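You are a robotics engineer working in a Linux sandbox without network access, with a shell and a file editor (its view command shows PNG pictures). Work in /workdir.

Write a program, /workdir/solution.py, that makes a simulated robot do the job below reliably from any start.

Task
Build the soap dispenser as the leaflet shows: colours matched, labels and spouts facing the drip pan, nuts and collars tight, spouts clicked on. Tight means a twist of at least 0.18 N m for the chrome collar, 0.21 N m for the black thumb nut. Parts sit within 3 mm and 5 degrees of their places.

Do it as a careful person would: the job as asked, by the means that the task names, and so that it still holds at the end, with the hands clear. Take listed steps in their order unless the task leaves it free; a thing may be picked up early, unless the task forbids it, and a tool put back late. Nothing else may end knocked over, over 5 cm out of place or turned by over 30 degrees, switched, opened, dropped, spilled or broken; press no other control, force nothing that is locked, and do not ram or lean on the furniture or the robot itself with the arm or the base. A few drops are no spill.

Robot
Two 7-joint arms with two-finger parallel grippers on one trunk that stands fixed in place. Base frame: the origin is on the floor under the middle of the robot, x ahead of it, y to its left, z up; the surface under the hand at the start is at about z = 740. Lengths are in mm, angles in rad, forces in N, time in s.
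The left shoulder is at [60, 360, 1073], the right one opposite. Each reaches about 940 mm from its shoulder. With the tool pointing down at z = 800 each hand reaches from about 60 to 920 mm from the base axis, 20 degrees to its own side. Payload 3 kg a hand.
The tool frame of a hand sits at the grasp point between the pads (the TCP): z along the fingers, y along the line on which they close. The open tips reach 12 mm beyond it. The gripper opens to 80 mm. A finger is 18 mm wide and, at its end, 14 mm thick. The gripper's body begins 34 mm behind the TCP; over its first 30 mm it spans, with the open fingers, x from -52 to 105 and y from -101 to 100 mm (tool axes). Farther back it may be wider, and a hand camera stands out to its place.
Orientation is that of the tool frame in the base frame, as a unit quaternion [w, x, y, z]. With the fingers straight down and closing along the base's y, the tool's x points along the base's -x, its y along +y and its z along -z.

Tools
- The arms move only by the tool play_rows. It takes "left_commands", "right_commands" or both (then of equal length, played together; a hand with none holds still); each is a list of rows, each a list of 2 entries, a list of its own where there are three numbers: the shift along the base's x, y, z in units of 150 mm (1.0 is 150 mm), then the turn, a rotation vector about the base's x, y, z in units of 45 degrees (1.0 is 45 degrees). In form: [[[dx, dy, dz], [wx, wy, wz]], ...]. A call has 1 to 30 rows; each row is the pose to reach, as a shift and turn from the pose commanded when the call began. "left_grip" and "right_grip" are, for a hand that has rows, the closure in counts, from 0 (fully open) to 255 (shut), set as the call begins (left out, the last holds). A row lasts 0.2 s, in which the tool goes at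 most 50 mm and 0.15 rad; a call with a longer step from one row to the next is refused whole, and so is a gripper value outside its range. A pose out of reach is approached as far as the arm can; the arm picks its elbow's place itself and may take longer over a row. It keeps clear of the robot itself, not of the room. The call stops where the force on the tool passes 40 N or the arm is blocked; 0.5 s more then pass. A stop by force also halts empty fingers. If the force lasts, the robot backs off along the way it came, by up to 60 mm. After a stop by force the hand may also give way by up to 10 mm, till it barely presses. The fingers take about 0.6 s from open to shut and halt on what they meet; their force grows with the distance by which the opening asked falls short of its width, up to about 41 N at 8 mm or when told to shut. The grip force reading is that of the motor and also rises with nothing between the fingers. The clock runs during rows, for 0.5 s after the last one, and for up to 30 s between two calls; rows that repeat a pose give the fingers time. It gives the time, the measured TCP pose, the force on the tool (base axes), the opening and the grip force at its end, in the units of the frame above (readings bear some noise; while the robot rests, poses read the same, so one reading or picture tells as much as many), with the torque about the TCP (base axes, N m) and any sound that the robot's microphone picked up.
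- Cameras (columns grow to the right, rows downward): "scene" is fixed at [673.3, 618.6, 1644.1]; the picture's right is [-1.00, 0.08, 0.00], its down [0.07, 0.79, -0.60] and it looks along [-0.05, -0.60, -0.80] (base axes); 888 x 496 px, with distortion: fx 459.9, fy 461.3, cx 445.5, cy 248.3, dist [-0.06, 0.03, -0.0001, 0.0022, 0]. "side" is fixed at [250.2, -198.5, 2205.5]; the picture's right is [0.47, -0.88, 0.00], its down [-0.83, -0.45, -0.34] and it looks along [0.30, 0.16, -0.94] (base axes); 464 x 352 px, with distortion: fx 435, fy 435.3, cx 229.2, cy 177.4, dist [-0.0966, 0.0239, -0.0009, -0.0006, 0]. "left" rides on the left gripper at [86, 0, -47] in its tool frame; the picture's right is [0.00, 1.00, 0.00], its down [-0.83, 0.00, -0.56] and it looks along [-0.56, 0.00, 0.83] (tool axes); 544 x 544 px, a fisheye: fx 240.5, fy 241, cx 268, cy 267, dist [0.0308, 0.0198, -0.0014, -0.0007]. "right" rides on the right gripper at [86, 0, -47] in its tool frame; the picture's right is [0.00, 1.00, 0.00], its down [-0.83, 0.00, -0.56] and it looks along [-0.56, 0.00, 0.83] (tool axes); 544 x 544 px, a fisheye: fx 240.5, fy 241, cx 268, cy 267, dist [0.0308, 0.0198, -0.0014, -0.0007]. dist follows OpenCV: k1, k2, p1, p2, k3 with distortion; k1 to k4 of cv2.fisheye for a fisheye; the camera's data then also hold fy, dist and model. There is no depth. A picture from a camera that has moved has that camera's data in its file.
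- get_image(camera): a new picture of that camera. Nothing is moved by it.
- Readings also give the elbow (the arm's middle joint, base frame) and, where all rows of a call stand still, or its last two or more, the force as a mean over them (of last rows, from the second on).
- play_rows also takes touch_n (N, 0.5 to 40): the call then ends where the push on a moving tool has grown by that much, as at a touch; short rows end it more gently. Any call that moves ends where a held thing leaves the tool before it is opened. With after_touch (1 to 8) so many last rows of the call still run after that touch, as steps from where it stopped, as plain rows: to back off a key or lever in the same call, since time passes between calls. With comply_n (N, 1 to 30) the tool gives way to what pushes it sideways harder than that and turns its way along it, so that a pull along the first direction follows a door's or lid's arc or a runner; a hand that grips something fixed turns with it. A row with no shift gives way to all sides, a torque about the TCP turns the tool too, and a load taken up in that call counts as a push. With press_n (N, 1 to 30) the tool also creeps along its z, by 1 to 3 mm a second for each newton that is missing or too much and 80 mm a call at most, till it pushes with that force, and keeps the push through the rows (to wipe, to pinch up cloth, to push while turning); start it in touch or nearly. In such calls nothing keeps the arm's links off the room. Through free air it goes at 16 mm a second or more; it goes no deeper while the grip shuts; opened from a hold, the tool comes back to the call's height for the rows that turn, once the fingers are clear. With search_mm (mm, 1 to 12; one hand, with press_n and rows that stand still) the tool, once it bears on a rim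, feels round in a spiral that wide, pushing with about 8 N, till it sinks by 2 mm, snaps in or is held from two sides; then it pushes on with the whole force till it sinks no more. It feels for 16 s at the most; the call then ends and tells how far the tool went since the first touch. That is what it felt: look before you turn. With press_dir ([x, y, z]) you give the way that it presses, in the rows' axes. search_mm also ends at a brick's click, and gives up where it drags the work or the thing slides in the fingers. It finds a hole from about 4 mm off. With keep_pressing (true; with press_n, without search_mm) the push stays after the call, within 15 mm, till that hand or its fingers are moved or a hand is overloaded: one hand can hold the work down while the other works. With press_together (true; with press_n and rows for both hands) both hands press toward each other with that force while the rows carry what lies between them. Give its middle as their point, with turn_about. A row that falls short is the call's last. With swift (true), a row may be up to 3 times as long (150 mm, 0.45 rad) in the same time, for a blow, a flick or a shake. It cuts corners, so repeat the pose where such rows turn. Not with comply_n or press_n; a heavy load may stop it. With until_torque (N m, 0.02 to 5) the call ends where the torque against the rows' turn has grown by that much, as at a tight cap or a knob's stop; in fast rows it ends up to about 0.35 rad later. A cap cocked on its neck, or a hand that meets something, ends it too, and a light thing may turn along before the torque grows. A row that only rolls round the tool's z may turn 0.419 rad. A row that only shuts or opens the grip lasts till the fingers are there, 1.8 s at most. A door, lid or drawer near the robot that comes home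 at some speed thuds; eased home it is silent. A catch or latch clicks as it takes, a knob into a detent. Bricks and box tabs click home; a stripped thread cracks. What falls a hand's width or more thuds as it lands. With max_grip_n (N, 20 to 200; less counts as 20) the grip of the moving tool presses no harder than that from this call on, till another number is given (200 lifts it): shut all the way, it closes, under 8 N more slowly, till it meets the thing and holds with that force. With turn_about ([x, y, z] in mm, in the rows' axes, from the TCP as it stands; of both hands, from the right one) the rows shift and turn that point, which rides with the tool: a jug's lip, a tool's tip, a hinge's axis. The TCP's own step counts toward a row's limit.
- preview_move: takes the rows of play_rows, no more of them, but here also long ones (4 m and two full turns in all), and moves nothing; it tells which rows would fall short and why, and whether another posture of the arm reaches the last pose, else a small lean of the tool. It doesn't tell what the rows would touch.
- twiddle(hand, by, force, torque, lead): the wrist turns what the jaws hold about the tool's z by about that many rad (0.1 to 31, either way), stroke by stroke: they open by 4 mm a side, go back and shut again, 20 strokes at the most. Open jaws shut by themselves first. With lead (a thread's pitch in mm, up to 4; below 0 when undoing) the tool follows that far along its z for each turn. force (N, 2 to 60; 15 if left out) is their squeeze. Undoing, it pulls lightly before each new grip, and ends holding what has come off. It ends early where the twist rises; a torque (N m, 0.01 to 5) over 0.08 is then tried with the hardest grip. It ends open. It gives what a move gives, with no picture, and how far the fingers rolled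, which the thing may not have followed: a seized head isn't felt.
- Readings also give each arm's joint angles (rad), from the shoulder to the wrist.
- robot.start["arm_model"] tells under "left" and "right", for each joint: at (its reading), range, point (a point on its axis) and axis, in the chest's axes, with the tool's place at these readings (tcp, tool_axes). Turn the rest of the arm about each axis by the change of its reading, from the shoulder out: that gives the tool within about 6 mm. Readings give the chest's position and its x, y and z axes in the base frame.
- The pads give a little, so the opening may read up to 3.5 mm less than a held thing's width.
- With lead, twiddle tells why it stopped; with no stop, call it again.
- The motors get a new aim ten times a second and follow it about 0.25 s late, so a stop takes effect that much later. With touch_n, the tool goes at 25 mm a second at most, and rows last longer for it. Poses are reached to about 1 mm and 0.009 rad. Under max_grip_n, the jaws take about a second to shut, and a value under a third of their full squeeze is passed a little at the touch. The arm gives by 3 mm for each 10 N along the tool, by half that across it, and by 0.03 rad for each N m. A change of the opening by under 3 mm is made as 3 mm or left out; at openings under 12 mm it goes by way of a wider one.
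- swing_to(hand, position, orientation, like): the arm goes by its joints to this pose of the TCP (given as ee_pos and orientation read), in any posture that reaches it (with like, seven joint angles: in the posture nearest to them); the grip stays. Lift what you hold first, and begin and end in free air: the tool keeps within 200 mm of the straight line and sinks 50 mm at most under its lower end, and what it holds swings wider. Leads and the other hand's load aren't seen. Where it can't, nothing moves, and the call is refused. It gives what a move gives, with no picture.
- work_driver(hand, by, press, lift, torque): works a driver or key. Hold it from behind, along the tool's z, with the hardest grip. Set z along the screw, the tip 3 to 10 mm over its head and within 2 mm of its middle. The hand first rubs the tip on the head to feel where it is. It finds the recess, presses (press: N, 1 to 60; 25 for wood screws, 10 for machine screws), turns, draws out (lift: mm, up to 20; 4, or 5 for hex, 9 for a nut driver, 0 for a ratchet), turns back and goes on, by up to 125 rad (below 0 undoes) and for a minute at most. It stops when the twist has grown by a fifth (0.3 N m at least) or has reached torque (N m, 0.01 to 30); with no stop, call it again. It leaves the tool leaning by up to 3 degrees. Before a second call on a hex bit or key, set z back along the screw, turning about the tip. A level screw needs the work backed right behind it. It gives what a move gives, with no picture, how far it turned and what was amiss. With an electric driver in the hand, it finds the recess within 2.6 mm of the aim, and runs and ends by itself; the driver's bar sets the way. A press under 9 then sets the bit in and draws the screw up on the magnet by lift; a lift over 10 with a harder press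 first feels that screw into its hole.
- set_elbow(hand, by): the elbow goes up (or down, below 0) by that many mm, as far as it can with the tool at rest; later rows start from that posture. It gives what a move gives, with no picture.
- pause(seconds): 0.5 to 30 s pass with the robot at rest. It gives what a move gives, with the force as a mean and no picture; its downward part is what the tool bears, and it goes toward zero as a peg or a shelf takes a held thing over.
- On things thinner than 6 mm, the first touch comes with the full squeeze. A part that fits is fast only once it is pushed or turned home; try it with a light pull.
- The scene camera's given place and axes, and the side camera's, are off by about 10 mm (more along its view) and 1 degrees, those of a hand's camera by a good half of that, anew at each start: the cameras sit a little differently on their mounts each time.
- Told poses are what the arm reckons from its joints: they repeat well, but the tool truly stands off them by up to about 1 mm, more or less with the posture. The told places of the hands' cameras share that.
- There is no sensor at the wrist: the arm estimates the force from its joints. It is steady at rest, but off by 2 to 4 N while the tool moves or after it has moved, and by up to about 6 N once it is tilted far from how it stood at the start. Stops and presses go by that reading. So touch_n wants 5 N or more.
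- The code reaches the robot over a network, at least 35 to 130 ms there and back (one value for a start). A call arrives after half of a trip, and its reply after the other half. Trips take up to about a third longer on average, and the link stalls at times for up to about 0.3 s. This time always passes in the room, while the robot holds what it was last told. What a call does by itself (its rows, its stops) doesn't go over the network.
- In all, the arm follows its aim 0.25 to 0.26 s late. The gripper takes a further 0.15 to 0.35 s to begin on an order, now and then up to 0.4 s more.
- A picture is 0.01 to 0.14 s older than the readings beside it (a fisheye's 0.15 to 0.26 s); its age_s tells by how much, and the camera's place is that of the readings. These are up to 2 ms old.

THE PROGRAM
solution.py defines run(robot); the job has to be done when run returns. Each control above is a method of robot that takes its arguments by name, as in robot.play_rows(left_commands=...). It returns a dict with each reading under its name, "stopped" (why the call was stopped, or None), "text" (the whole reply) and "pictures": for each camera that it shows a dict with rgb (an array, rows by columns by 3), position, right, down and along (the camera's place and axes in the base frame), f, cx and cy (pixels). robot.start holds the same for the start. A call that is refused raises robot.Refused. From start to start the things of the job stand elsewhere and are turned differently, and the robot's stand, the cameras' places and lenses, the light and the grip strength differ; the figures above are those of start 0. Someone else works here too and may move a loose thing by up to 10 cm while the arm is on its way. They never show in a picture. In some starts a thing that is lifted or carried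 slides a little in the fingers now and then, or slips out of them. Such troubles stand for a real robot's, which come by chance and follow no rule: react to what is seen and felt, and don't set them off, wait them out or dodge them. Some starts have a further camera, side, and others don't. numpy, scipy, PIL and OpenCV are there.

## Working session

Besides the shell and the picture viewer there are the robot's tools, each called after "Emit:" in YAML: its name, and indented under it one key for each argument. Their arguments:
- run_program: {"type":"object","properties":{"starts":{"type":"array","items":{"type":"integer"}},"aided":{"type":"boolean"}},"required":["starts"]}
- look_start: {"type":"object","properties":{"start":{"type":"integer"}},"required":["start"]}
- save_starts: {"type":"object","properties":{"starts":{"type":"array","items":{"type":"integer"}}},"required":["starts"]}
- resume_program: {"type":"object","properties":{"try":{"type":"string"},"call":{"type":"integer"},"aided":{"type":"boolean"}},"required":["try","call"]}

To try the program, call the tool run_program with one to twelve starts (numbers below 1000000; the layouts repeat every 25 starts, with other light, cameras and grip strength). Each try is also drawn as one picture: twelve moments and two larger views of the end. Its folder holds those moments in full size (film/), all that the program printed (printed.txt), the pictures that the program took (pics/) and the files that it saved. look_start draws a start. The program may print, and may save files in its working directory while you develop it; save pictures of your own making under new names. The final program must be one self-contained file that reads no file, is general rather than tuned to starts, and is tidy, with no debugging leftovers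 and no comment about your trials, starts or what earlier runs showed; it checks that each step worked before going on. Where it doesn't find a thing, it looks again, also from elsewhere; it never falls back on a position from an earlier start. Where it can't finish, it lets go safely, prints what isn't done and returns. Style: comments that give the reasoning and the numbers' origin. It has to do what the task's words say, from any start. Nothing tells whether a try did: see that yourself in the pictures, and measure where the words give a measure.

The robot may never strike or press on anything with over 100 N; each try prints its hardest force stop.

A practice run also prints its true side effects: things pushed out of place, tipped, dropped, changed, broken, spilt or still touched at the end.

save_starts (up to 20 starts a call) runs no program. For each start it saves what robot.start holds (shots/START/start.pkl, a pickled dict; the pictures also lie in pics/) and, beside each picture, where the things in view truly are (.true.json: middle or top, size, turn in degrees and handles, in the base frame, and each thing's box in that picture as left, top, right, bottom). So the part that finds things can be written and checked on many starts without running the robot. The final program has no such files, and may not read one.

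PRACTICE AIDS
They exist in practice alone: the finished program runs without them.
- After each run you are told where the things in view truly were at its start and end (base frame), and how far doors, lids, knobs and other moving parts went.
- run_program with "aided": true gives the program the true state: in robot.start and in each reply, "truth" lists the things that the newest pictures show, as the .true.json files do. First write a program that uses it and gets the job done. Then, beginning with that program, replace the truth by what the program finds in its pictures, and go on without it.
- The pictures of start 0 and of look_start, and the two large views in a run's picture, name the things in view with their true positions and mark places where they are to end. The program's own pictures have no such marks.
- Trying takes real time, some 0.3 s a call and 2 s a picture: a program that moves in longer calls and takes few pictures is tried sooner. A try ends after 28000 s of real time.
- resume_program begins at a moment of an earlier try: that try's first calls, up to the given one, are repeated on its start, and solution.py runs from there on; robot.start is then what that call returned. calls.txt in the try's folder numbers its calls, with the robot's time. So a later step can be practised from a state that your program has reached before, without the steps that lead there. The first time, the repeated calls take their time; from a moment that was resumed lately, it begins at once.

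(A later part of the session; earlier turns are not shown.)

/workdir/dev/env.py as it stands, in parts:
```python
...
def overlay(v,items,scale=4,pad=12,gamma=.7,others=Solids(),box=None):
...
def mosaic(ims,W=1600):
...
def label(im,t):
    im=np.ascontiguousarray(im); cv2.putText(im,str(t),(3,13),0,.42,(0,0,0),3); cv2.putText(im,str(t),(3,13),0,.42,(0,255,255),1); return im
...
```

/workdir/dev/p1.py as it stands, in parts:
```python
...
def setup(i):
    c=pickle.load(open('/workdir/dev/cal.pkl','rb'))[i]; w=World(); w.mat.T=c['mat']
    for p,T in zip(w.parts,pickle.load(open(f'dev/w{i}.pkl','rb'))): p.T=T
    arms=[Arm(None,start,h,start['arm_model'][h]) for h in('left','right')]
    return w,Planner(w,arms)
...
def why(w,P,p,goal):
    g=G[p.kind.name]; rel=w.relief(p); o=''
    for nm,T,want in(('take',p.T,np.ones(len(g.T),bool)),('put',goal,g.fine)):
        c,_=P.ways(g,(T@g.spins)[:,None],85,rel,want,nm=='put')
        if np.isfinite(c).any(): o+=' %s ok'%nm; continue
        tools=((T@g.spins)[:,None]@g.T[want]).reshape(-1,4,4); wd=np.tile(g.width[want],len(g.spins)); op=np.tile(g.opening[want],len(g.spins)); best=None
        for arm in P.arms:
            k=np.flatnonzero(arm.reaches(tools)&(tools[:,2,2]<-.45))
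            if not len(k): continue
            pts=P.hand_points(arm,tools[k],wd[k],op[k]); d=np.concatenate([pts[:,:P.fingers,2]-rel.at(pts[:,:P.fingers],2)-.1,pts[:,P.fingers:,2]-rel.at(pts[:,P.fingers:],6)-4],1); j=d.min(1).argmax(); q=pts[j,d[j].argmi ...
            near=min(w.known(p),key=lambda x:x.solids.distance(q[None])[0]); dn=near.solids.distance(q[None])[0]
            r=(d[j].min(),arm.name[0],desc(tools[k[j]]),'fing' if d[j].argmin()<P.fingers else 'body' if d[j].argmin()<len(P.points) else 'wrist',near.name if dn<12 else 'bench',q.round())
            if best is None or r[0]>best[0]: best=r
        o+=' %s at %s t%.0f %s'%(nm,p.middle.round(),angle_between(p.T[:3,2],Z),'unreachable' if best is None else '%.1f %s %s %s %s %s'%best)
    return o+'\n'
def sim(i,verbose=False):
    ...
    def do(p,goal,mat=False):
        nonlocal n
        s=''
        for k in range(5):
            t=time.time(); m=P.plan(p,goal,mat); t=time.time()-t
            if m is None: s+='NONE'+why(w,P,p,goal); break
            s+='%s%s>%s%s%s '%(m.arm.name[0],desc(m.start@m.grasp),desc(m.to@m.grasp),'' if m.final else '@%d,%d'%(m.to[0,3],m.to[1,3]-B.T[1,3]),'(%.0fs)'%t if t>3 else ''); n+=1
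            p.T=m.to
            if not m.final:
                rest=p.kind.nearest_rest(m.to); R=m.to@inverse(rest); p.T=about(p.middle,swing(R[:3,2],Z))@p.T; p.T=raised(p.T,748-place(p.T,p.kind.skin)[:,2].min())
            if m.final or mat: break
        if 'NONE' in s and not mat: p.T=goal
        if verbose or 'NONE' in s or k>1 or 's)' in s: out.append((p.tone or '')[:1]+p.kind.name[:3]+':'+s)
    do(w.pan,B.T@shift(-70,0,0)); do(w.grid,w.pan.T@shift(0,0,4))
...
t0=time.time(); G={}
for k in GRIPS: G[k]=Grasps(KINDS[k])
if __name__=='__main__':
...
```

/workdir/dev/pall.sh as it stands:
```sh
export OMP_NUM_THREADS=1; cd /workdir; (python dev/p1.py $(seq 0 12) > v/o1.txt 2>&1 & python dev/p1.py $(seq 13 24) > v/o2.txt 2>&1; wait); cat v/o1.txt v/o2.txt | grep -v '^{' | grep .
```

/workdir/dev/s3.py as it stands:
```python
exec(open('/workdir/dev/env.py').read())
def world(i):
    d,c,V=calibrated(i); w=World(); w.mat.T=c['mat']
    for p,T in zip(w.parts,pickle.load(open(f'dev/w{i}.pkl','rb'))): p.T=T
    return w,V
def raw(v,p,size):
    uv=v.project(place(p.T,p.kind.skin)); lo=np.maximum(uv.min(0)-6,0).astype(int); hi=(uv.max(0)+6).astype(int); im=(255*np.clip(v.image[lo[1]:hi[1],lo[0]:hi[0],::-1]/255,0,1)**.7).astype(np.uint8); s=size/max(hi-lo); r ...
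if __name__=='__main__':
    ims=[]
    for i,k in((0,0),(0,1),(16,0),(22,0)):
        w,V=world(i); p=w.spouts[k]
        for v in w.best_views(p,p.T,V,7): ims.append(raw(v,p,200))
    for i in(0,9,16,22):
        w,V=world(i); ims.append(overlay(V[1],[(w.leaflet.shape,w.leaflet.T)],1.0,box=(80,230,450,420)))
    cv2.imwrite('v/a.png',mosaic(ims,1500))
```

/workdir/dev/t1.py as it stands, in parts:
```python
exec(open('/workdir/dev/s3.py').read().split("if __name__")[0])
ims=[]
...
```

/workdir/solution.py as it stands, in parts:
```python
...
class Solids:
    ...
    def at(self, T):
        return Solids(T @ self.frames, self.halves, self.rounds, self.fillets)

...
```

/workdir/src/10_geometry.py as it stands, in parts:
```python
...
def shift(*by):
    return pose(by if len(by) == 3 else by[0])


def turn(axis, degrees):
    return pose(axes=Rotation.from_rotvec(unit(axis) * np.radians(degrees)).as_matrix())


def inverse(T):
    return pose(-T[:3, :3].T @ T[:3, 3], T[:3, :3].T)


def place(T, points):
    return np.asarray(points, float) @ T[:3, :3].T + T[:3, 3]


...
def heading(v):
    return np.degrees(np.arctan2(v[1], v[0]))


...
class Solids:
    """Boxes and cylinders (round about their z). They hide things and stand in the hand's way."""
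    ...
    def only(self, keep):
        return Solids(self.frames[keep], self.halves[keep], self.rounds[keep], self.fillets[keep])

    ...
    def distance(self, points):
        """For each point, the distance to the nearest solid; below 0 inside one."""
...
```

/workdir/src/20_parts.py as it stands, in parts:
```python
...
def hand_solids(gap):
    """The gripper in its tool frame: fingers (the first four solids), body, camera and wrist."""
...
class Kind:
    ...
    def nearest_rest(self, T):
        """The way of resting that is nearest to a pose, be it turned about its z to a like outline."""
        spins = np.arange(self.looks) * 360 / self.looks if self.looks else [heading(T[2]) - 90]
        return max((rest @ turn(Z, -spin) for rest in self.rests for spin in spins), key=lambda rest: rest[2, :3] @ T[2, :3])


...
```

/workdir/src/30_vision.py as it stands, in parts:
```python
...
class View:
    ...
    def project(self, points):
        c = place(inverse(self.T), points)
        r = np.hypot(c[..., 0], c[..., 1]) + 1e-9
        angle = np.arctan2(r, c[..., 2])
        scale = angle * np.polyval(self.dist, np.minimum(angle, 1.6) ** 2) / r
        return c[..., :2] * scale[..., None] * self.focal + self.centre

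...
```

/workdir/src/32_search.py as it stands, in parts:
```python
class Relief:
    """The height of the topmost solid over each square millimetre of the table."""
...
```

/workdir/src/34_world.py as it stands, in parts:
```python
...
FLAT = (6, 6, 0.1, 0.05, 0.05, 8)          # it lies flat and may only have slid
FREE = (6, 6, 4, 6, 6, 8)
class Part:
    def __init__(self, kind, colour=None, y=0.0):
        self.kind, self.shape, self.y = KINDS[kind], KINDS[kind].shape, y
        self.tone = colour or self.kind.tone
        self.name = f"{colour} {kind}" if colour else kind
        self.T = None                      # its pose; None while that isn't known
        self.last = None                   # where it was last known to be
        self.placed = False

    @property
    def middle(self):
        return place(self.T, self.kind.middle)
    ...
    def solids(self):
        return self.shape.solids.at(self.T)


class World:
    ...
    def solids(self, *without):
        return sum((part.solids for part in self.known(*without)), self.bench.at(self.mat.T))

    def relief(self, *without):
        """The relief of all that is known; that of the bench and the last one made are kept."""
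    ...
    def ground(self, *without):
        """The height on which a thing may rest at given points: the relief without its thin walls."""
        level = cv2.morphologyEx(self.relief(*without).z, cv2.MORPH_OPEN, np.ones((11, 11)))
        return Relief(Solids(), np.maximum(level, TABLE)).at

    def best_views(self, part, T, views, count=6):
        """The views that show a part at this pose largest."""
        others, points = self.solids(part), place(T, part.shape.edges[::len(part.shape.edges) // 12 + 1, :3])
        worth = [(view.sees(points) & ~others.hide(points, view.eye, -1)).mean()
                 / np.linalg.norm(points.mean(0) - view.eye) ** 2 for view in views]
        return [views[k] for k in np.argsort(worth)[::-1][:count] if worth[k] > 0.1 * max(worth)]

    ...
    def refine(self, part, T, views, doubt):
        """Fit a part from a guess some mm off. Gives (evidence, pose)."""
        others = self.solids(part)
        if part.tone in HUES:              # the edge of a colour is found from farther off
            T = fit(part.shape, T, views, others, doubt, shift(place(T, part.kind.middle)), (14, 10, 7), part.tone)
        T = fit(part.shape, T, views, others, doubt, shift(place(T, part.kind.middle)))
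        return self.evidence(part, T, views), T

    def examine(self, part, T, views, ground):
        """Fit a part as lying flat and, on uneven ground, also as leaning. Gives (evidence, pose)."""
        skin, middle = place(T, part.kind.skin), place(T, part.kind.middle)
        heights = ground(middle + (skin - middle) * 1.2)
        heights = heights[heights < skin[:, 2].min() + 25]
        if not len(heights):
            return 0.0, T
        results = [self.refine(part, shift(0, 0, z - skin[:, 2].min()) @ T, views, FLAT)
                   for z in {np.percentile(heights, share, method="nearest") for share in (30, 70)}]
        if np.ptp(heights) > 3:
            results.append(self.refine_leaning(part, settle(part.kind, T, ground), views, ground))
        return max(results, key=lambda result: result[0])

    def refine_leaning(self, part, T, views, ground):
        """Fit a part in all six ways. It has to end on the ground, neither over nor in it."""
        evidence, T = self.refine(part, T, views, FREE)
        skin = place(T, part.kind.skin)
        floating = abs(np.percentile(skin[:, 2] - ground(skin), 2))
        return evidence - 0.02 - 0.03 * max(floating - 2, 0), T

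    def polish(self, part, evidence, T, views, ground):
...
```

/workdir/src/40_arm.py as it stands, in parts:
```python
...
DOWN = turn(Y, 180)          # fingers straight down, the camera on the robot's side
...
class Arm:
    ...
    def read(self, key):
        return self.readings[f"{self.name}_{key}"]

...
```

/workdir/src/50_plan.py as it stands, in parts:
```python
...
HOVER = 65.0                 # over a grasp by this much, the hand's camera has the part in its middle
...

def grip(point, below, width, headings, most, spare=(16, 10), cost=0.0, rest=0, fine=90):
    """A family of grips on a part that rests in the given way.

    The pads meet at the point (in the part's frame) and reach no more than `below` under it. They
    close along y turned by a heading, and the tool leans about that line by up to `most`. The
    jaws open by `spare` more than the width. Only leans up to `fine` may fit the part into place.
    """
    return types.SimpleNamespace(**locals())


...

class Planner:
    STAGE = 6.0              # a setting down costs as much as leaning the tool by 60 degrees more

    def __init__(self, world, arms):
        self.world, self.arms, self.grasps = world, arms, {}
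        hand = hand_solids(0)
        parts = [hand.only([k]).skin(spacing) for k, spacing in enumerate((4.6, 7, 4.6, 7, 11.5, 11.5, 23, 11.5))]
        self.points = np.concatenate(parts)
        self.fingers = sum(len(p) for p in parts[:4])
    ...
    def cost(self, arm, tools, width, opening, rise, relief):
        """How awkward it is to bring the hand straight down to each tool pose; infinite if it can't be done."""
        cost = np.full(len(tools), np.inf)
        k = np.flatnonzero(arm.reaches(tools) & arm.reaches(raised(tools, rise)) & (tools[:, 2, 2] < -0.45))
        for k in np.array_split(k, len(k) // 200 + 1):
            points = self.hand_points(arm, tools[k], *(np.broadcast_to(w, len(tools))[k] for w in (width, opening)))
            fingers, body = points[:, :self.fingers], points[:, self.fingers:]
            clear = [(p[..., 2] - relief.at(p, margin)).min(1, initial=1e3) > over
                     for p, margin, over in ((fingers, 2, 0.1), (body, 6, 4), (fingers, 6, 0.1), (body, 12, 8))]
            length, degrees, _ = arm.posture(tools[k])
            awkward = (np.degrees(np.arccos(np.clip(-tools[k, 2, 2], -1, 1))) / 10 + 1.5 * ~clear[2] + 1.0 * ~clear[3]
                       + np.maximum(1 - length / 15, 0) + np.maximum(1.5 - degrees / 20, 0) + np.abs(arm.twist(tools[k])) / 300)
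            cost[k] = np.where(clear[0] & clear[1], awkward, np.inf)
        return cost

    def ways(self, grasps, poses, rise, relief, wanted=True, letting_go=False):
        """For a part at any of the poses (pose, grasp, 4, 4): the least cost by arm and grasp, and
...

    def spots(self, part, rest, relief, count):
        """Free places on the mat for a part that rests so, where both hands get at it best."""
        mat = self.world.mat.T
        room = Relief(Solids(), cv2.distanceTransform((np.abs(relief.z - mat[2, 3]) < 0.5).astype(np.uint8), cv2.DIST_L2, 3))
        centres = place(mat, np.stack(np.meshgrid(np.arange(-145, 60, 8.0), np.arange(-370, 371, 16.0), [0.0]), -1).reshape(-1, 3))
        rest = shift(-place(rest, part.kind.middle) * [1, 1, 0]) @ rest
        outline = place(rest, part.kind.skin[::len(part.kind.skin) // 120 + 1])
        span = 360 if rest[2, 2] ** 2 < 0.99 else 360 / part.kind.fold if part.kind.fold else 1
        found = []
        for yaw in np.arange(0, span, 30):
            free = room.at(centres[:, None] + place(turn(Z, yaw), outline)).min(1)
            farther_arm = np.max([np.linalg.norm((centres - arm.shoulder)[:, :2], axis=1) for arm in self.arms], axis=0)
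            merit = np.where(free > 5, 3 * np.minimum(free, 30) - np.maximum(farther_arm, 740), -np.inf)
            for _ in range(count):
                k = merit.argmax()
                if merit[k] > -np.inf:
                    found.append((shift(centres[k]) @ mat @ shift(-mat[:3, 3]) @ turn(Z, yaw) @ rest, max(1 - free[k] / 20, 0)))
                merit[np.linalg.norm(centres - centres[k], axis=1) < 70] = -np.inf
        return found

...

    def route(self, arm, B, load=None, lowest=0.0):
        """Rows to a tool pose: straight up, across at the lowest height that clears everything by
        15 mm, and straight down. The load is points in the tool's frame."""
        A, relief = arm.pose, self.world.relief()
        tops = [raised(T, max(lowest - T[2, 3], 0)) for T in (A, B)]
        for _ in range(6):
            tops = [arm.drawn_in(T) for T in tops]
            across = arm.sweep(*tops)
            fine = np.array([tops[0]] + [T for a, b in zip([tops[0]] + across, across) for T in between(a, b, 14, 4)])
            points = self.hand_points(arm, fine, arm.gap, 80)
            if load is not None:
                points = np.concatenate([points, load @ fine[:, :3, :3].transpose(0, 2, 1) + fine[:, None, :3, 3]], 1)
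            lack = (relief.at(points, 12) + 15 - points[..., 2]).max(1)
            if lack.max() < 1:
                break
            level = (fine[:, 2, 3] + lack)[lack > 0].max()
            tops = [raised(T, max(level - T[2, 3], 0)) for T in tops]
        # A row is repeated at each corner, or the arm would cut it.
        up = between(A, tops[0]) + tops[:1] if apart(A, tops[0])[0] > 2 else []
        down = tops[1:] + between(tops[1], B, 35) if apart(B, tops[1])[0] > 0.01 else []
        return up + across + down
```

```bash
cd /workdir; cat > dev/t3.py <<'E'
exec(open('/workdir/dev/s3.py').read().split("if __name__")[0])
ims=[]
for a in sys.argv[1:]:
    i,n=a.split(':'); w,V=world(int(i)); p=[p for p in w.parts if p.name.replace(' ','_')==n][-1]; m=p.middle
    for v in w.best_views(p,p.T,V,2):
        uv=v.project(m+np.array([[a,b,0] for a in(-85,85) for b in(-85,85)])); c=v.project(m); r=max(np.abs(uv-c).max()*.8,55); c=np.clip(c,r,543-r)
        ims.append(label(overlay(v,[(p.shape,p.T)],250,others=w.solids(p),box=(*(c-r).astype(int),*(c+r).astype(int))),a))
cv2.imwrite('v/a.png',mosaic(ims,1530))
E
python dev/t3.py 1:green_spout 8:orange_spout 10:green_spout 11:green_spout 11:orange_spout 18:purple_spout 21:orange_spout 12:pan 12:grid 7:orange_flask 13:purple_flask 4:collar
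```

```text
(no output)
```

View /workdir/v/a.png

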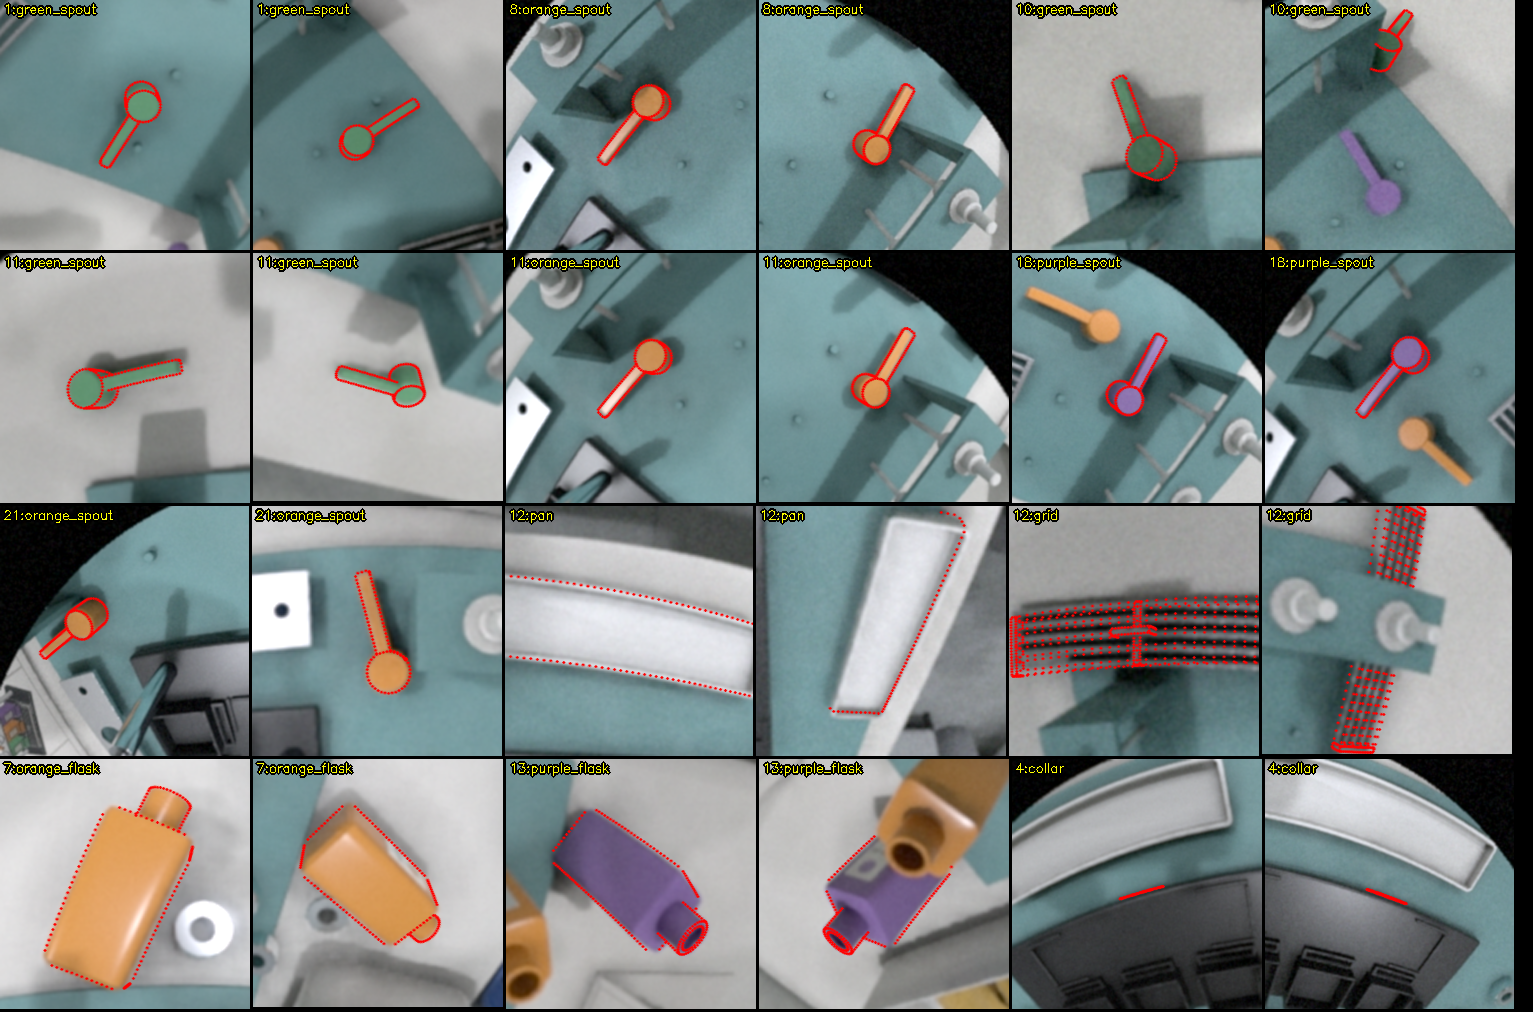

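```bash
cd /workdir; python - <<'E'
p='src/50_plan.py'; s=open(p).read()
a=s.index('def grip('); b=s.index('class Planner')
s=s[:a]+'''def grip(point, below, width, headings, most, spare=(16, 10), cost=0.0, rest=0, fine=90, aside=(0,), rolls=(0,)):
    """A family of grips on a part that rests in the given way.

    The pads meet at the point (in the part's frame) and reach no more than `below` under it. They
    close along y turned by a heading, and the tool leans about that line by up to `most`. The
    jaws open by `spare` more than the width. Only leans up to `fine` may fit the part into place.
    To get a part out of a corner, the pads may also stand aside (mm) or close askew (rolls).
    """
    return types.SimpleNamespace(**locals())


ALONG_X, ALONG_Y = (90, 270), (0, 180)
ACROSS_ARM = (0, 20, 40, 140, 160, 180, 200, 220, 320, 340)
CORNER = dict(cost=2, fine=-1, aside=(0, -6, 6), rolls=(0, -12, 12))
GRIPS = {
    # The pan's wall is pinched: beside the tile slots there is no room for a finger outside it.
    "pan": [grip((-22, y, 9.5), 4.5, 2.5, ALONG_X, 42, (14,), abs(y) / 25) for y in (0, -35, 35)]
           + [grip((0, y, 9), 6, 47, ALONG_X, 42, cost=2, fine=-1) for y in (0, -35, 35)]
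           + [grip((0, -93.5, 9.5), 4.5, 2.5, ALONG_Y, 42, (14,), 3, fine=-1)],
    # By its tab, with the finger tips over the rim of the pan that it goes into; or across its width.
    "grid": [grip((0, 0, 16), 4, 4, ALONG_X, 42, (12,))]
            + [grip((0, y, 4.5), 3.5, 39, ALONG_X, 42, cost=2 + abs(y) / 30, fine=-1) for y in (0, -25, 25, -50, 50, -75, 75)],
    # The tips stay over the wall of the pocket behind the tile's slot.
    "tile": [grip((0, y, 25), 4, 3.5, ALONG_X, 49, (12,), abs(y) / 10) for y in (0, -10, 10)]
            + [grip((0, 0, 25), 5, 44, ALONG_Y, 42, (12, 8), 3), grip((0, 0, 23), 1.5, 44, ALONG_Y, 49, (12,), 3, 1)],
    "flask": [grip((0, 0, 102), 9, 24, range(0, 360, 15), 63, (20, 12), 0.5, fine=42),
              grip((0, 0, 79), 8, 48, range(0, 360, 90), 49),
              *(grip((0, 0, z), 9, 48, range(0, 360, 90), 126, cost=1, fine=56) for z in (64, 35))],
    # Where it lies at the start, only fingers through two of its holes can lean far enough to reach it.
    "bar": [grip((0, y, 3), 2.7, 42, ALONG_X, 21, (14, 10), abs(y) / 18) for y in (0, -36, 36)]
           + [grip((0, -36, 2.5), below, 46, ALONG_Y, 28, (12,), 3, fine=-1) for below in (2.1, 5.5)],
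    "nut": [grip((0, 0, 9), 6, 27, (0,), 49, fine=21), grip((0, 0, 9), 7, 27, ALONG_X, 42, rest=1, fine=-1),
            grip((0, 0, 9), 4.5, 27, (0,), 42, rest=2, fine=-1)],
    "pump": [grip((0, 0, 20), 7.5, 8, (0,), 42, (16,)), grip((0, 0, 24), 7, 8, ALONG_X, 49, (16,), 2, 1)],
    "collar": [grip((0, 0, 11), 6, 34, (0,), 49, fine=21)],
    # One that lies on its side is taken from the tip of its arm to its back, to turn it about that
    # arm, or by its ends, to bring it to where there is room for that.
    "spout": [grip((0, 0, 14), 7, 23.5, ACROSS_ARM, 42, fine=28)]
             + [grip((-22.9, 0, 15), 6.3, 69.3, ALONG_X, 49, (10.7,), rest=rest, fine=-1) for rest in (1, 2, 3)]
             + [grip((0, 0, 11.5), below, 23, ALONG_Y, 21, cost=cost, rest=rest, fine=-1)
                for rest in (1, 2, 3) for below, cost in ((8, 0), (2, 1))]
             + [grip((0, 0, 18), 5, 23.5, ACROSS_ARM, 56, (9,), **CORNER),
                grip((-22.9, 0, 16), 5, 69.3, ALONG_X, 56, (10.7,), **CORNER),
                *(grip((x, 0, 17), 4, 7.6, ALONG_Y, 56, (9,), **CORNER) for x in (-30, -48))]}


class Grasps:
    """All ways to hold a kind of part: tool poses in the part's frame, and what goes with each."""

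    def __init__(self, kind):
        rows, skin = [], kind.shape.solids.skin(2 if kind.radius < 45 else 3)
        for g in GRIPS[kind.name]:
            rest, shut = kind.rests[g.rest], hand_solids(g.width + 4)
            near = skin[np.linalg.norm(skin - g.point, axis=1) < 120]
            for towards, lean, aside in itertools.product(g.headings, range(-g.most, g.most + 1, 7), g.aside):
                R = turn(Y, lean) @ DOWN
                side = 1 if lean >= 0 else -1
                # From the finger's lowest corner the point lies up and, unless the finger stands
                # on that corner, inward.
                inward = -9 * side * np.cos(np.radians(2 * lean))
                to_point = place(R, (-9 * side, 0, 12.25)) + g.below * Z + (inward + aside) * X
                if abs(lean) > 90:
                    to_point = 3 * R[:3, 2]
                at_point = inverse(rest) @ shift(place(rest, g.point)) @ turn(Z, towards)
                local = place(inverse(at_point @ shift(-to_point) @ R), near)
                if shut.only(slice(0, 4)).distance(local).min() > 0.2 and shut.only(slice(4, 8)).distance(local).min() > 2.5:
                    rows += [(at_point @ turn(X, roll) @ shift(-to_point) @ R, g.width, g.width + spare,
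                              g.cost + (spare != g.spare[0]) + abs(aside) / 4 + abs(roll) / 5, abs(lean) <= g.fine)
                             for spare in g.spare for roll in g.rolls]
        self.T, self.width, self.opening, self.cost, self.fine = map(np.array, zip(*rows))
        n = kind.fold or 24
        self.spins = np.array([turn(Z, 360 * k / n) for k in range(n)])


'''+s[b:]
s=s.replace("((fingers, 2, 0.1), (body, 6, 4), (fingers, 6, 0.1), (body, 12, 8))","((fingers, 2, 0.1), (body, 4, 3), (fingers, 6, 0.1), (body, 12, 8))")
open(p,'w').write(s)
p='dev/p1.py'; s=open(p).read()
s=s.replace("rel.at(pts[:,P.fingers:],6)-4","rel.at(pts[:,P.fingers:],4)-3").replace("if verbose or 'NONE' in s or k>1","if verbose or 'NONE' in s or k>1 or (m.cost>9 and not mat)")
open(p,'w').write(s)
E
bash dev/pall.sh; head -1 v/o1.txt
```

```text
0 y0 -60 23 moves 9s gspo:NONE take ok put ok
4 y0 -60 24 moves 5s col:NONE take at [668. -38. 763.] t72 -31.5 l 26 body orange flask [756. -38. 822.] put ok
5 y0 -60 23 moves 3s otil:r28>28 
6 y0 -60 25 moves 5s gtil:l28>28 
7 y0 -10 23 moves 6s ofla:NONE take at [731. 440. 764.] t90 -2.3 l 8 fing collar [762. 404. 755.] put ok
8 y0 -60 24 moves 5s ospo:NONE take at [ 822. -271.  760.] t0 -38.2 r 0 body purple flask [ 804. -141.  820.] put ok
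9 y0 -10 24 moves 7s otil:r28>28 | gspo:r42>36@632,21(4s) l0>0 
11 y0 -59 21 moves 3s ospo:NONE take at [ 814. -265.  760.] t0 -39.3 r 24 body base [ 784. -202.  834.] put ok
12 y0 -110 24 moves 7s pan:NONE take at [ 603. -146.  747.] t0 -3.1 l 7 fing bench [598. -75. 745.] put ok
| gri:NONE take at [ 856. -511.  756.] t14 -2.1 r 15 fing bench [ 772. -544.  738.] put ok
| pspo:r21>45@627,123(3s) r0>0 
14 y0 -60 22 moves 4s gtil:NONE take ok put ok
| ospo:NONE take at [ 802. -289.  760.] t0 -7.0 r 18 body bench [ 835. -302.  838.] put ok
15 y0 -110 23 moves 4s gtil:l14>14 | otil:r28>28 | ptil:r21>21 
16 y0 -61 24 moves 4s gtil:l28>28 
17 y0 -60 23 moves 3s gtil:l28>28 | ptil:r28>28 
18 y0 -110 22 moves 4s pfla:l42>42 | pspo:NONE take at [ 817. -341.  760.] t0 -49.2 r 14 body base [ 783. -250.  824.] put ok
19 y0 -160 23 moves 6s gtil:l21>21 | ptil:r7>7 | pspo:r42>24@630,86(3s) r0>0 
21 y0 -60 23 moves 4s ospo:NONE take at [ 857. -242.  760.] t0 -18.9 r 18 body bench [ 837. -269.  826.] put ok
24 y0 -10 21 moves 3s gtil:l14>14 | ospo:NONE take at [ 789. -218.  760.] t0 -22.9 r 18 body bench [ 766. -159.  836.] put ok
{'pan': 234, 'grid': 336, 'tile': 172, 'flask': 1240, 'bar': 120, 'nut': 108, 'pump': 39, 'collar': 30, 'spout': 2646} 2.9922821521759033
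```

```bash
cd /workdir; cat > dev/t4.py <<'E'
exec(open('/workdir/dev/p1.py').read().split("t0=time.time(); G={}")[0])
ims=[]
for i in (8,11,18,14,24,21,4,7,16,10,12,1):
    w,P=setup(i); y0=w.mat.T[1,3]; z=w.relief().z; x0,x1,ya,yb=700,960,int(y0-500),int(y0-60)
    im=cv2.applyColorMap(np.clip((z[x0-380:x1-380,ya+900:yb+900]-735)*1.8,0,255).astype(np.uint8),cv2.COLORMAP_TURBO)[::-1,::-1]
    ims.append(label(cv2.resize(im,None,fx=1.15,fy=1.15),'%d y0=%.0f'%(i,y0)))
    print(i,[(p.tone[0],(p.T[:2,3]-[0,y0]).round(),round(heading(-p.T[:3,0]))) for p in w.spouts if p.T[0,3]>760])
cv2.imwrite('v/a.png',mosaic(ims,1540))
E
python dev/t4.py
```

```text
8 [('g', array([ 879., -441.]), -82), ('o', array([ 822., -234.]), 91), ('p', array([ 815., -441.]), 117)]
11 [('g', array([ 892., -452.]), -175), ('o', array([ 813., -229.]), 88)]
18 [('o', array([ 773., -215.]), -180), ('p', array([ 818., -254.]), 91)]
14 [('g', array([ 767., -464.]), 77), ('o', array([ 803., -207.]), -91)]
24 [('g', array([ 797., -382.]), -91), ('o', array([ 790., -186.]), -93), ('p', array([ 845., -444.]), -63)]
21 [('o', array([ 834., -188.]), 14), ('p', array([ 800., -310.]), -173)]
4 [('g', array([ 823., -476.]), -24), ('o', array([ 804., -196.]), -140)]
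7 [('o', array([ 799., -209.]), 178), ('p', array([ 875., -430.]), -144)]
16 [('g', array([ 804., -398.]), 83), ('o', array([ 811., -209.]), -180)]
10 [('g', array([ 854., -392.]), -66), ('o', array([ 792., -231.]), 93), ('p', array([ 763., -316.]), -13)]
12 []
1 [('p', array([ 865., -439.]), -108)]
```

View /workdir/v/a.png

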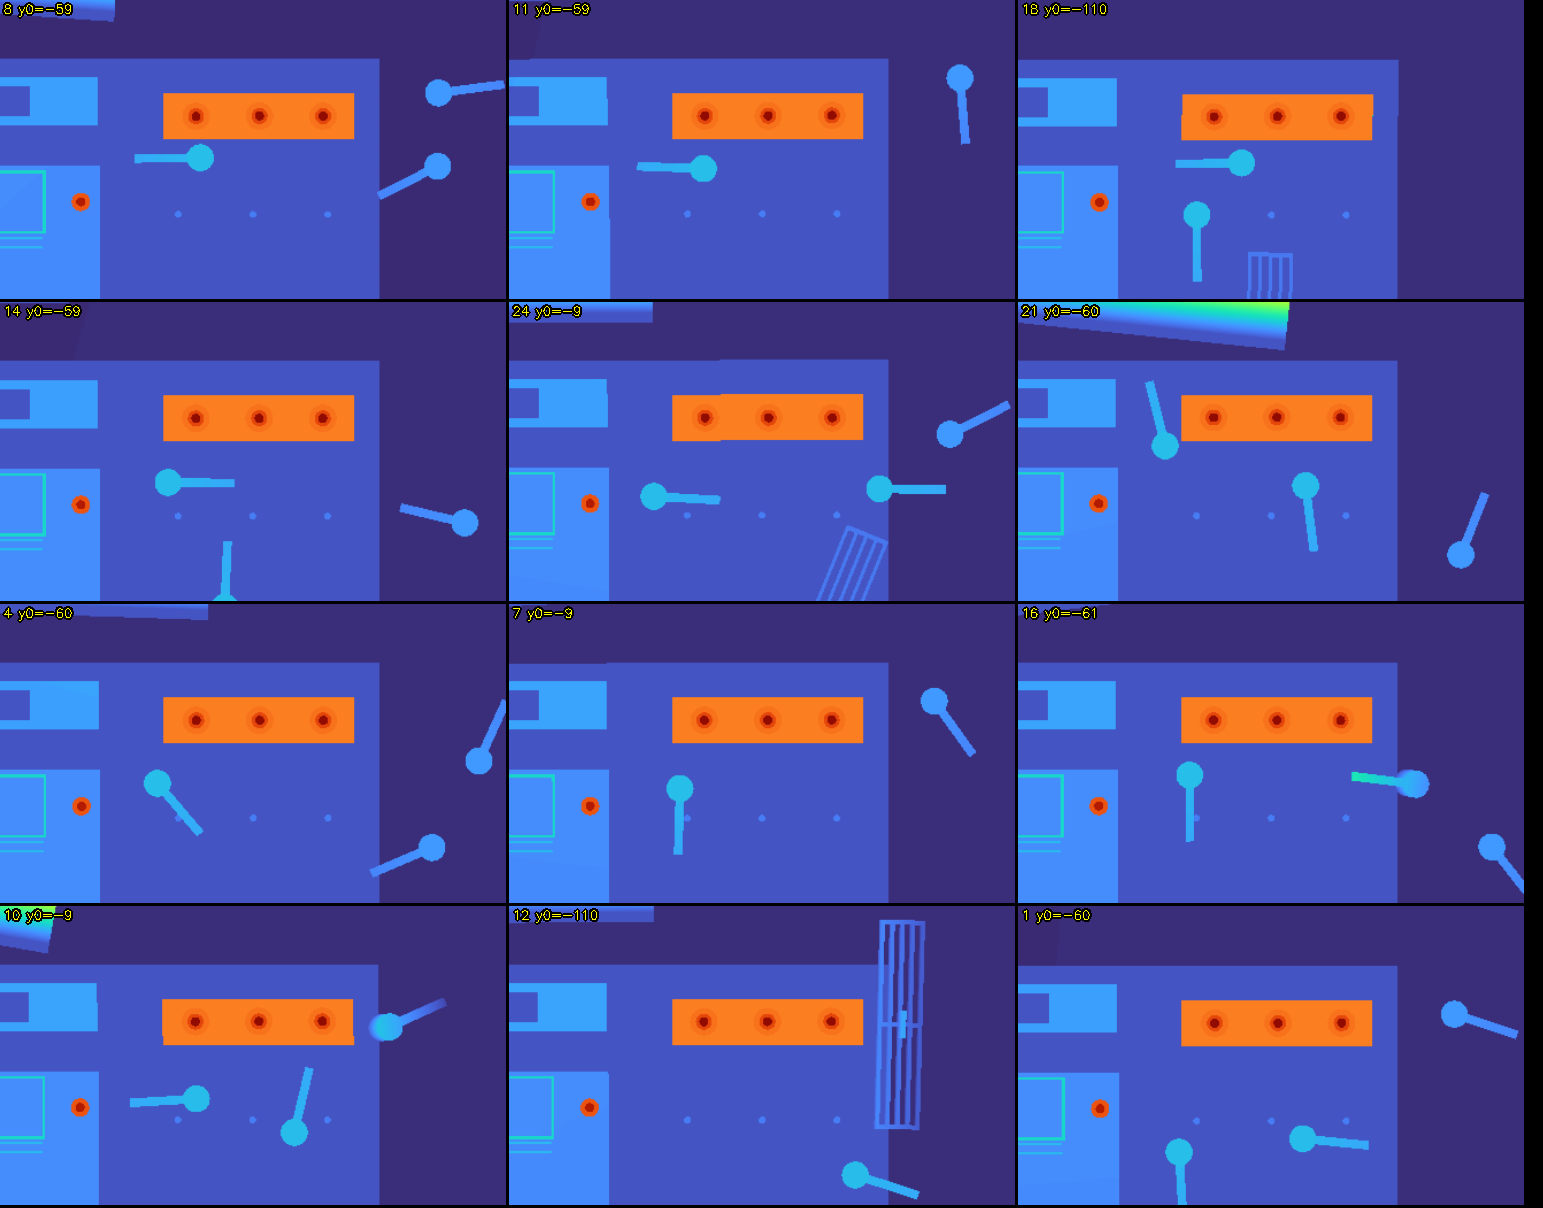

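```bash
cd /workdir; python - <<'E'
p='src/50_plan.py'; s=open(p).read()
a=s.index('    def spots('); b=s.index('    def route(')
s=s[:a]+'''    def spots(self, part, rest, relief, away):
        """Free places on the mat for a part that rests so, where both hands get at it best, each
        with a cost for being cramped. They keep off the points in `away`."""
        mat = self.world.mat.T
        room = Relief(Solids(), cv2.distanceTransform((np.abs(relief.z - mat[2, 3]) < 0.5).astype(np.uint8), cv2.DIST_L2, 3))
        centres = place(mat, np.stack(np.meshgrid(np.arange(-145, 60, 8.0), np.arange(-370, 371, 16.0), [0.0]), -1).reshape(-1, 3))
        for point in away:
            centres = centres[np.linalg.norm((centres - point)[:, :2], axis=1) > 150]
        farther_arm = np.max([np.linalg.norm((centres - arm.shoulder)[:, :2], axis=1) for arm in self.arms], axis=0)
        rest = shift(-place(rest, part.kind.middle) * [1, 1, 0]) @ rest
        outline = place(rest, part.kind.skin[::len(part.kind.skin) // 120 + 1])
        yaws = np.arange(0, 360 if rest[2, 2] ** 2 < 0.99 else 360 / part.kind.fold if part.kind.fold else 1, 30)
        found = []
        for yaw in yaws + heading(mat[:3, 0]):
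            free = room.at(centres[:, None] + place(turn(Z, yaw), outline)).min(1)
            merit = np.where(free > 5, 3 * np.minimum(free, 30) - np.maximum(farther_arm, 740), -np.inf)
            for _ in range(3 if len(yaws) > 6 else 6):
                k = merit.argmax()
                if merit[k] > -np.inf:
                    found.append((shift(centres[k]) @ turn(Z, yaw) @ rest, max(1.5 - free[k] / 14, 0)))
                merit[np.linalg.norm(centres - centres[k], axis=1) < 70] = -np.inf
        return found

    @staticmethod
    def tipped(kind, grasps, T, degrees):
        """The part at a pose, tipped about each grasp's closing line and standing on its edge."""
        R = np.zeros((len(grasps.T), 4, 4)) + np.eye(4)
        R[:, :3, :3] = Rotation.from_rotvec(grasps.T[:, :3, 1] * np.radians(degrees)).as_matrix()
        poses = T @ shift(kind.middle) @ R @ shift(-kind.middle)
        skin = kind.skin[::len(kind.skin) // 300 + 1]
        poses[:, 2, 3] = place(T, skin)[:, 2].min() - (poses[:, 2, :3] @ skin.T).min(1)
        return poses

    def take(self, part, relief):
        """The grasps of a part's kind, and their costs and the part's pose for taking it where it is."""
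        if part.kind not in self.grasps:
            self.grasps[part.kind] = Grasps(part.kind)
        grasps, rise = self.grasps[part.kind], max(self.rise(part, part.T, relief) + 20, HOVER)
        return grasps, *self.ways(grasps, (part.T @ grasps.spins)[:, None], rise, relief)

    def plan(self, part, goal, aside=False, away=()):
        """The next move that brings a part towards its goal, or None. With `aside`, it is to be
        set down on the mat in any case."""
        kind, relief = part.kind, self.world.relief(part)
        grasps, take, start = self.take(part, relief)
        for T in part.misses:
            take += 4 * (np.abs(start @ grasps.T - T)[..., :3, :3].max((-1, -2)) < 0.3)
        if not np.isfinite(take).any():
            return None
        fit_in, to = self.ways(grasps, (goal @ grasps.spins)[:, None], self.rise(part, goal, relief) + 20, relief, grasps.fine, True)
        set_down, down_at = np.full(take.shape, np.inf), to.copy()
        direct = np.inf if aside else fit_in
        # Costs are worked out backwards from the goal: by way of one place on the mat, and failing
        # that by way of two. A part let go of on its edge, tipped by up to 24 degrees, falls onto its foot.
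        upright, plain = kind.rests[:kind.stands], grasps.cost < 2
        for rests, more in ((upright, False), (upright, plain), (kind.rests[1:] if part.T[2, 2] < 0.75 else upright, False)):
            if (take + direct).min() < self.STAGE + 2 or np.isfinite(take + set_down).any():
                break
            onward = np.minimum(fit_in, set_down)
            stages = [(crowded + self.STAGE + (self.ways(grasps, (T @ grasps.spins)[:, None], HOVER, relief, np.isfinite(onward))[0]
                                               + onward).min(), T) for rest in rests for T, crowded in self.spots(part, rest, relief, away)]
            for value, T in sorted(stages, key=lambda stage: stage[0])[:30]:
                for tip in (0, -12, 12, -24, 24) if part.T[2, :3] @ T[2, :3] < 0.75 and kind.fold or part.T[2, 2] < 0.75 <= T[2, 2] else (0,):
                    if np.isfinite(value):
                        poses = np.array([self.tipped(kind, grasps, S, tip) for S in T @ grasps.spins])
                        cost, at = self.ways(grasps, poses, HOVER, relief, np.isfinite(take) | more, True)
                        cost += value + abs(tip) / 8
                        better = cost < set_down
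                        set_down[better], down_at[better] = cost[better], at[better]
        total = take + np.minimum(direct, set_down)
        a, g = np.unravel_index(total.argmin(), total.shape)
        if not np.isfinite(total[a, g]):
            return None
        final = not aside and fit_in[a, g] <= set_down[a, g]
        return types.SimpleNamespace(arm=self.arms[a], start=start[a, g], grasp=grasps.T[g], width=grasps.width[g],
                                     opening=grasps.opening[g], to=(to if final else down_at)[a, g], final=final, cost=total[a, g])

'''+s[b:]
s=s.replace('''[grip((0, y, 4.5), 3.5, 39, ALONG_X, 42, cost=2 + abs(y) / 30, fine=-1) for y in (0, -25, 25, -50, 50, -75, 75)],''','''[grip((0, y, 5), below, 39, ALONG_X, 42, (12, 8), 2 + abs(y) / 30 + (below < 3), fine=-1)
               for y in (0, -25, 25, -50, 50, -75, 75) for below in (4, 1.5)],''')
open(p,'w').write(s)

p='src/34_world.py'; s=open(p).read()
s=s.replace('''        self.placed = False

''','''        self.placed = False
        self.misses = []                   # tool poses with which it was not got hold of

''')
s=s.replace('''        results = [self.refine(part, shift(0, 0, z - skin[:, 2].min()) @ T, views, FLAT)
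''','''        results = [self.refine_resting(part, shift(0, 0, z - skin[:, 2].min()) @ T, views, ground, FLAT)
''')
s=s.replace('''    def refine_leaning(self, part, T, views, ground):
        """Fit a part in all six ways. It has to end on the ground, neither over nor in it."""
        evidence, T = self.refine(part, T, views, FREE)
        skin = place(T, part.kind.skin)
        floating = abs(np.percentile(skin[:, 2] - ground(skin), 2))
        return evidence - 0.02 - 0.03 * max(floating - 2, 0), T
''','''    def refine_resting(self, part, T, views, ground, doubt=FREE):
        """Fit a part that has to end on the ground, neither over nor in it, and leaning by under 50
        degrees. A fit that is free in all six ways has to do a little better than a flat one."""
        evidence, T = self.refine(part, T, views, doubt)
        skin = place(T, part.kind.skin)
        floating = abs(np.percentile(skin[:, 2] - ground(skin), 2))
        toppled = part.kind.nearest_rest(T)[2, :3] @ T[2, :3] < 0.64
        return evidence - 0.02 * (doubt is FREE) - 0.03 * max(floating - 2, 0) - toppled, T
''').replace("refine_leaning","refine_resting")
open(p,'w').write(s)
p='dev/p1.py'; s=open(p).read()
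s=s.replace("G[k]=Grasps(KINDS[k])","G[KINDS[k]]=Grasps(KINDS[k])").replace("G[p.kind.name]","G[p.kind]").replace("{k:len","{k.name:len")
open(p,'w').write(s)
E
export OMP_NUM_THREADS=1; (python dev/s2.py 12 > v/o1.txt 2>&1 & python dev/s2.py 4 > v/o2.txt 2>&1; wait); cat v/o1.txt v/o2.txt; bash dev/pall.sh
```

```text
12 38s pfla 0.62/0.00/0.01 t12 | gri 0.50/0.00/0.14 t14 | gspo 0.48/0.31/0.21 | pspo 0.47/0.28/0.09 r1 t90 | bnut 0.43/0.22/0.35
4 29s pfla 0.63/0.00/0.16 t10 | bnut 0.58/0.37/0.33 | col 0.62/0.00/0.06 t21 d147
0 y0 -60 26 moves 8s gspo:r0>0@649,116(3s) l21>57@621,-15 r7>7 
5 y0 -60 23 moves 4s otil:r28>28 
6 y0 -60 25 moves 5s gtil:l28>28 
7 y0 -10 23 moves 4s ofla:NONE take at [731. 440. 764.] t90 -2.3 l 8 fing collar [762. 404. 755.] put ok
8 y0 -60 24 moves 6s ospo:NONE take at [ 822. -271.  760.] t0 -38.2 r 0 body purple flask [ 804. -141.  820.] put ok
9 y0 -10 24 moves 4s otil:r28>28 
11 y0 -59 21 moves 3s ospo:NONE take at [ 814. -265.  760.] t0 -39.3 r 24 body base [ 784. -202.  834.] put ok
14 y0 -60 22 moves 4s gtil:NONE take ok put ok
| ospo:NONE take at [ 802. -289.  760.] t0 -7.0 r 18 body bench [ 835. -302.  838.] put ok
15 y0 -110 23 moves 4s gtil:l14>14 | otil:r28>28 | ptil:r21>21 
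16 y0 -61 24 moves 4s gtil:l28>28 
17 y0 -60 23 moves 4s gtil:l28>28 | ptil:r28>28 
18 y0 -110 22 moves 4s pfla:l42>42 | pspo:NONE take at [ 817. -341.  760.] t0 -49.2 r 14 body base [ 783. -250.  824.] put ok
19 y0 -160 23 moves 4s gtil:l21>21 | ptil:r7>7 
21 y0 -60 23 moves 4s ospo:NONE take at [ 857. -242.  760.] t0 -18.9 r 18 body bench [ 837. -269.  826.] put ok
24 y0 -10 21 moves 3s gtil:l14>14 | ospo:NONE take at [ 789. -218.  760.] t0 -22.9 r 18 body bench [ 766. -159.  836.] put ok
```

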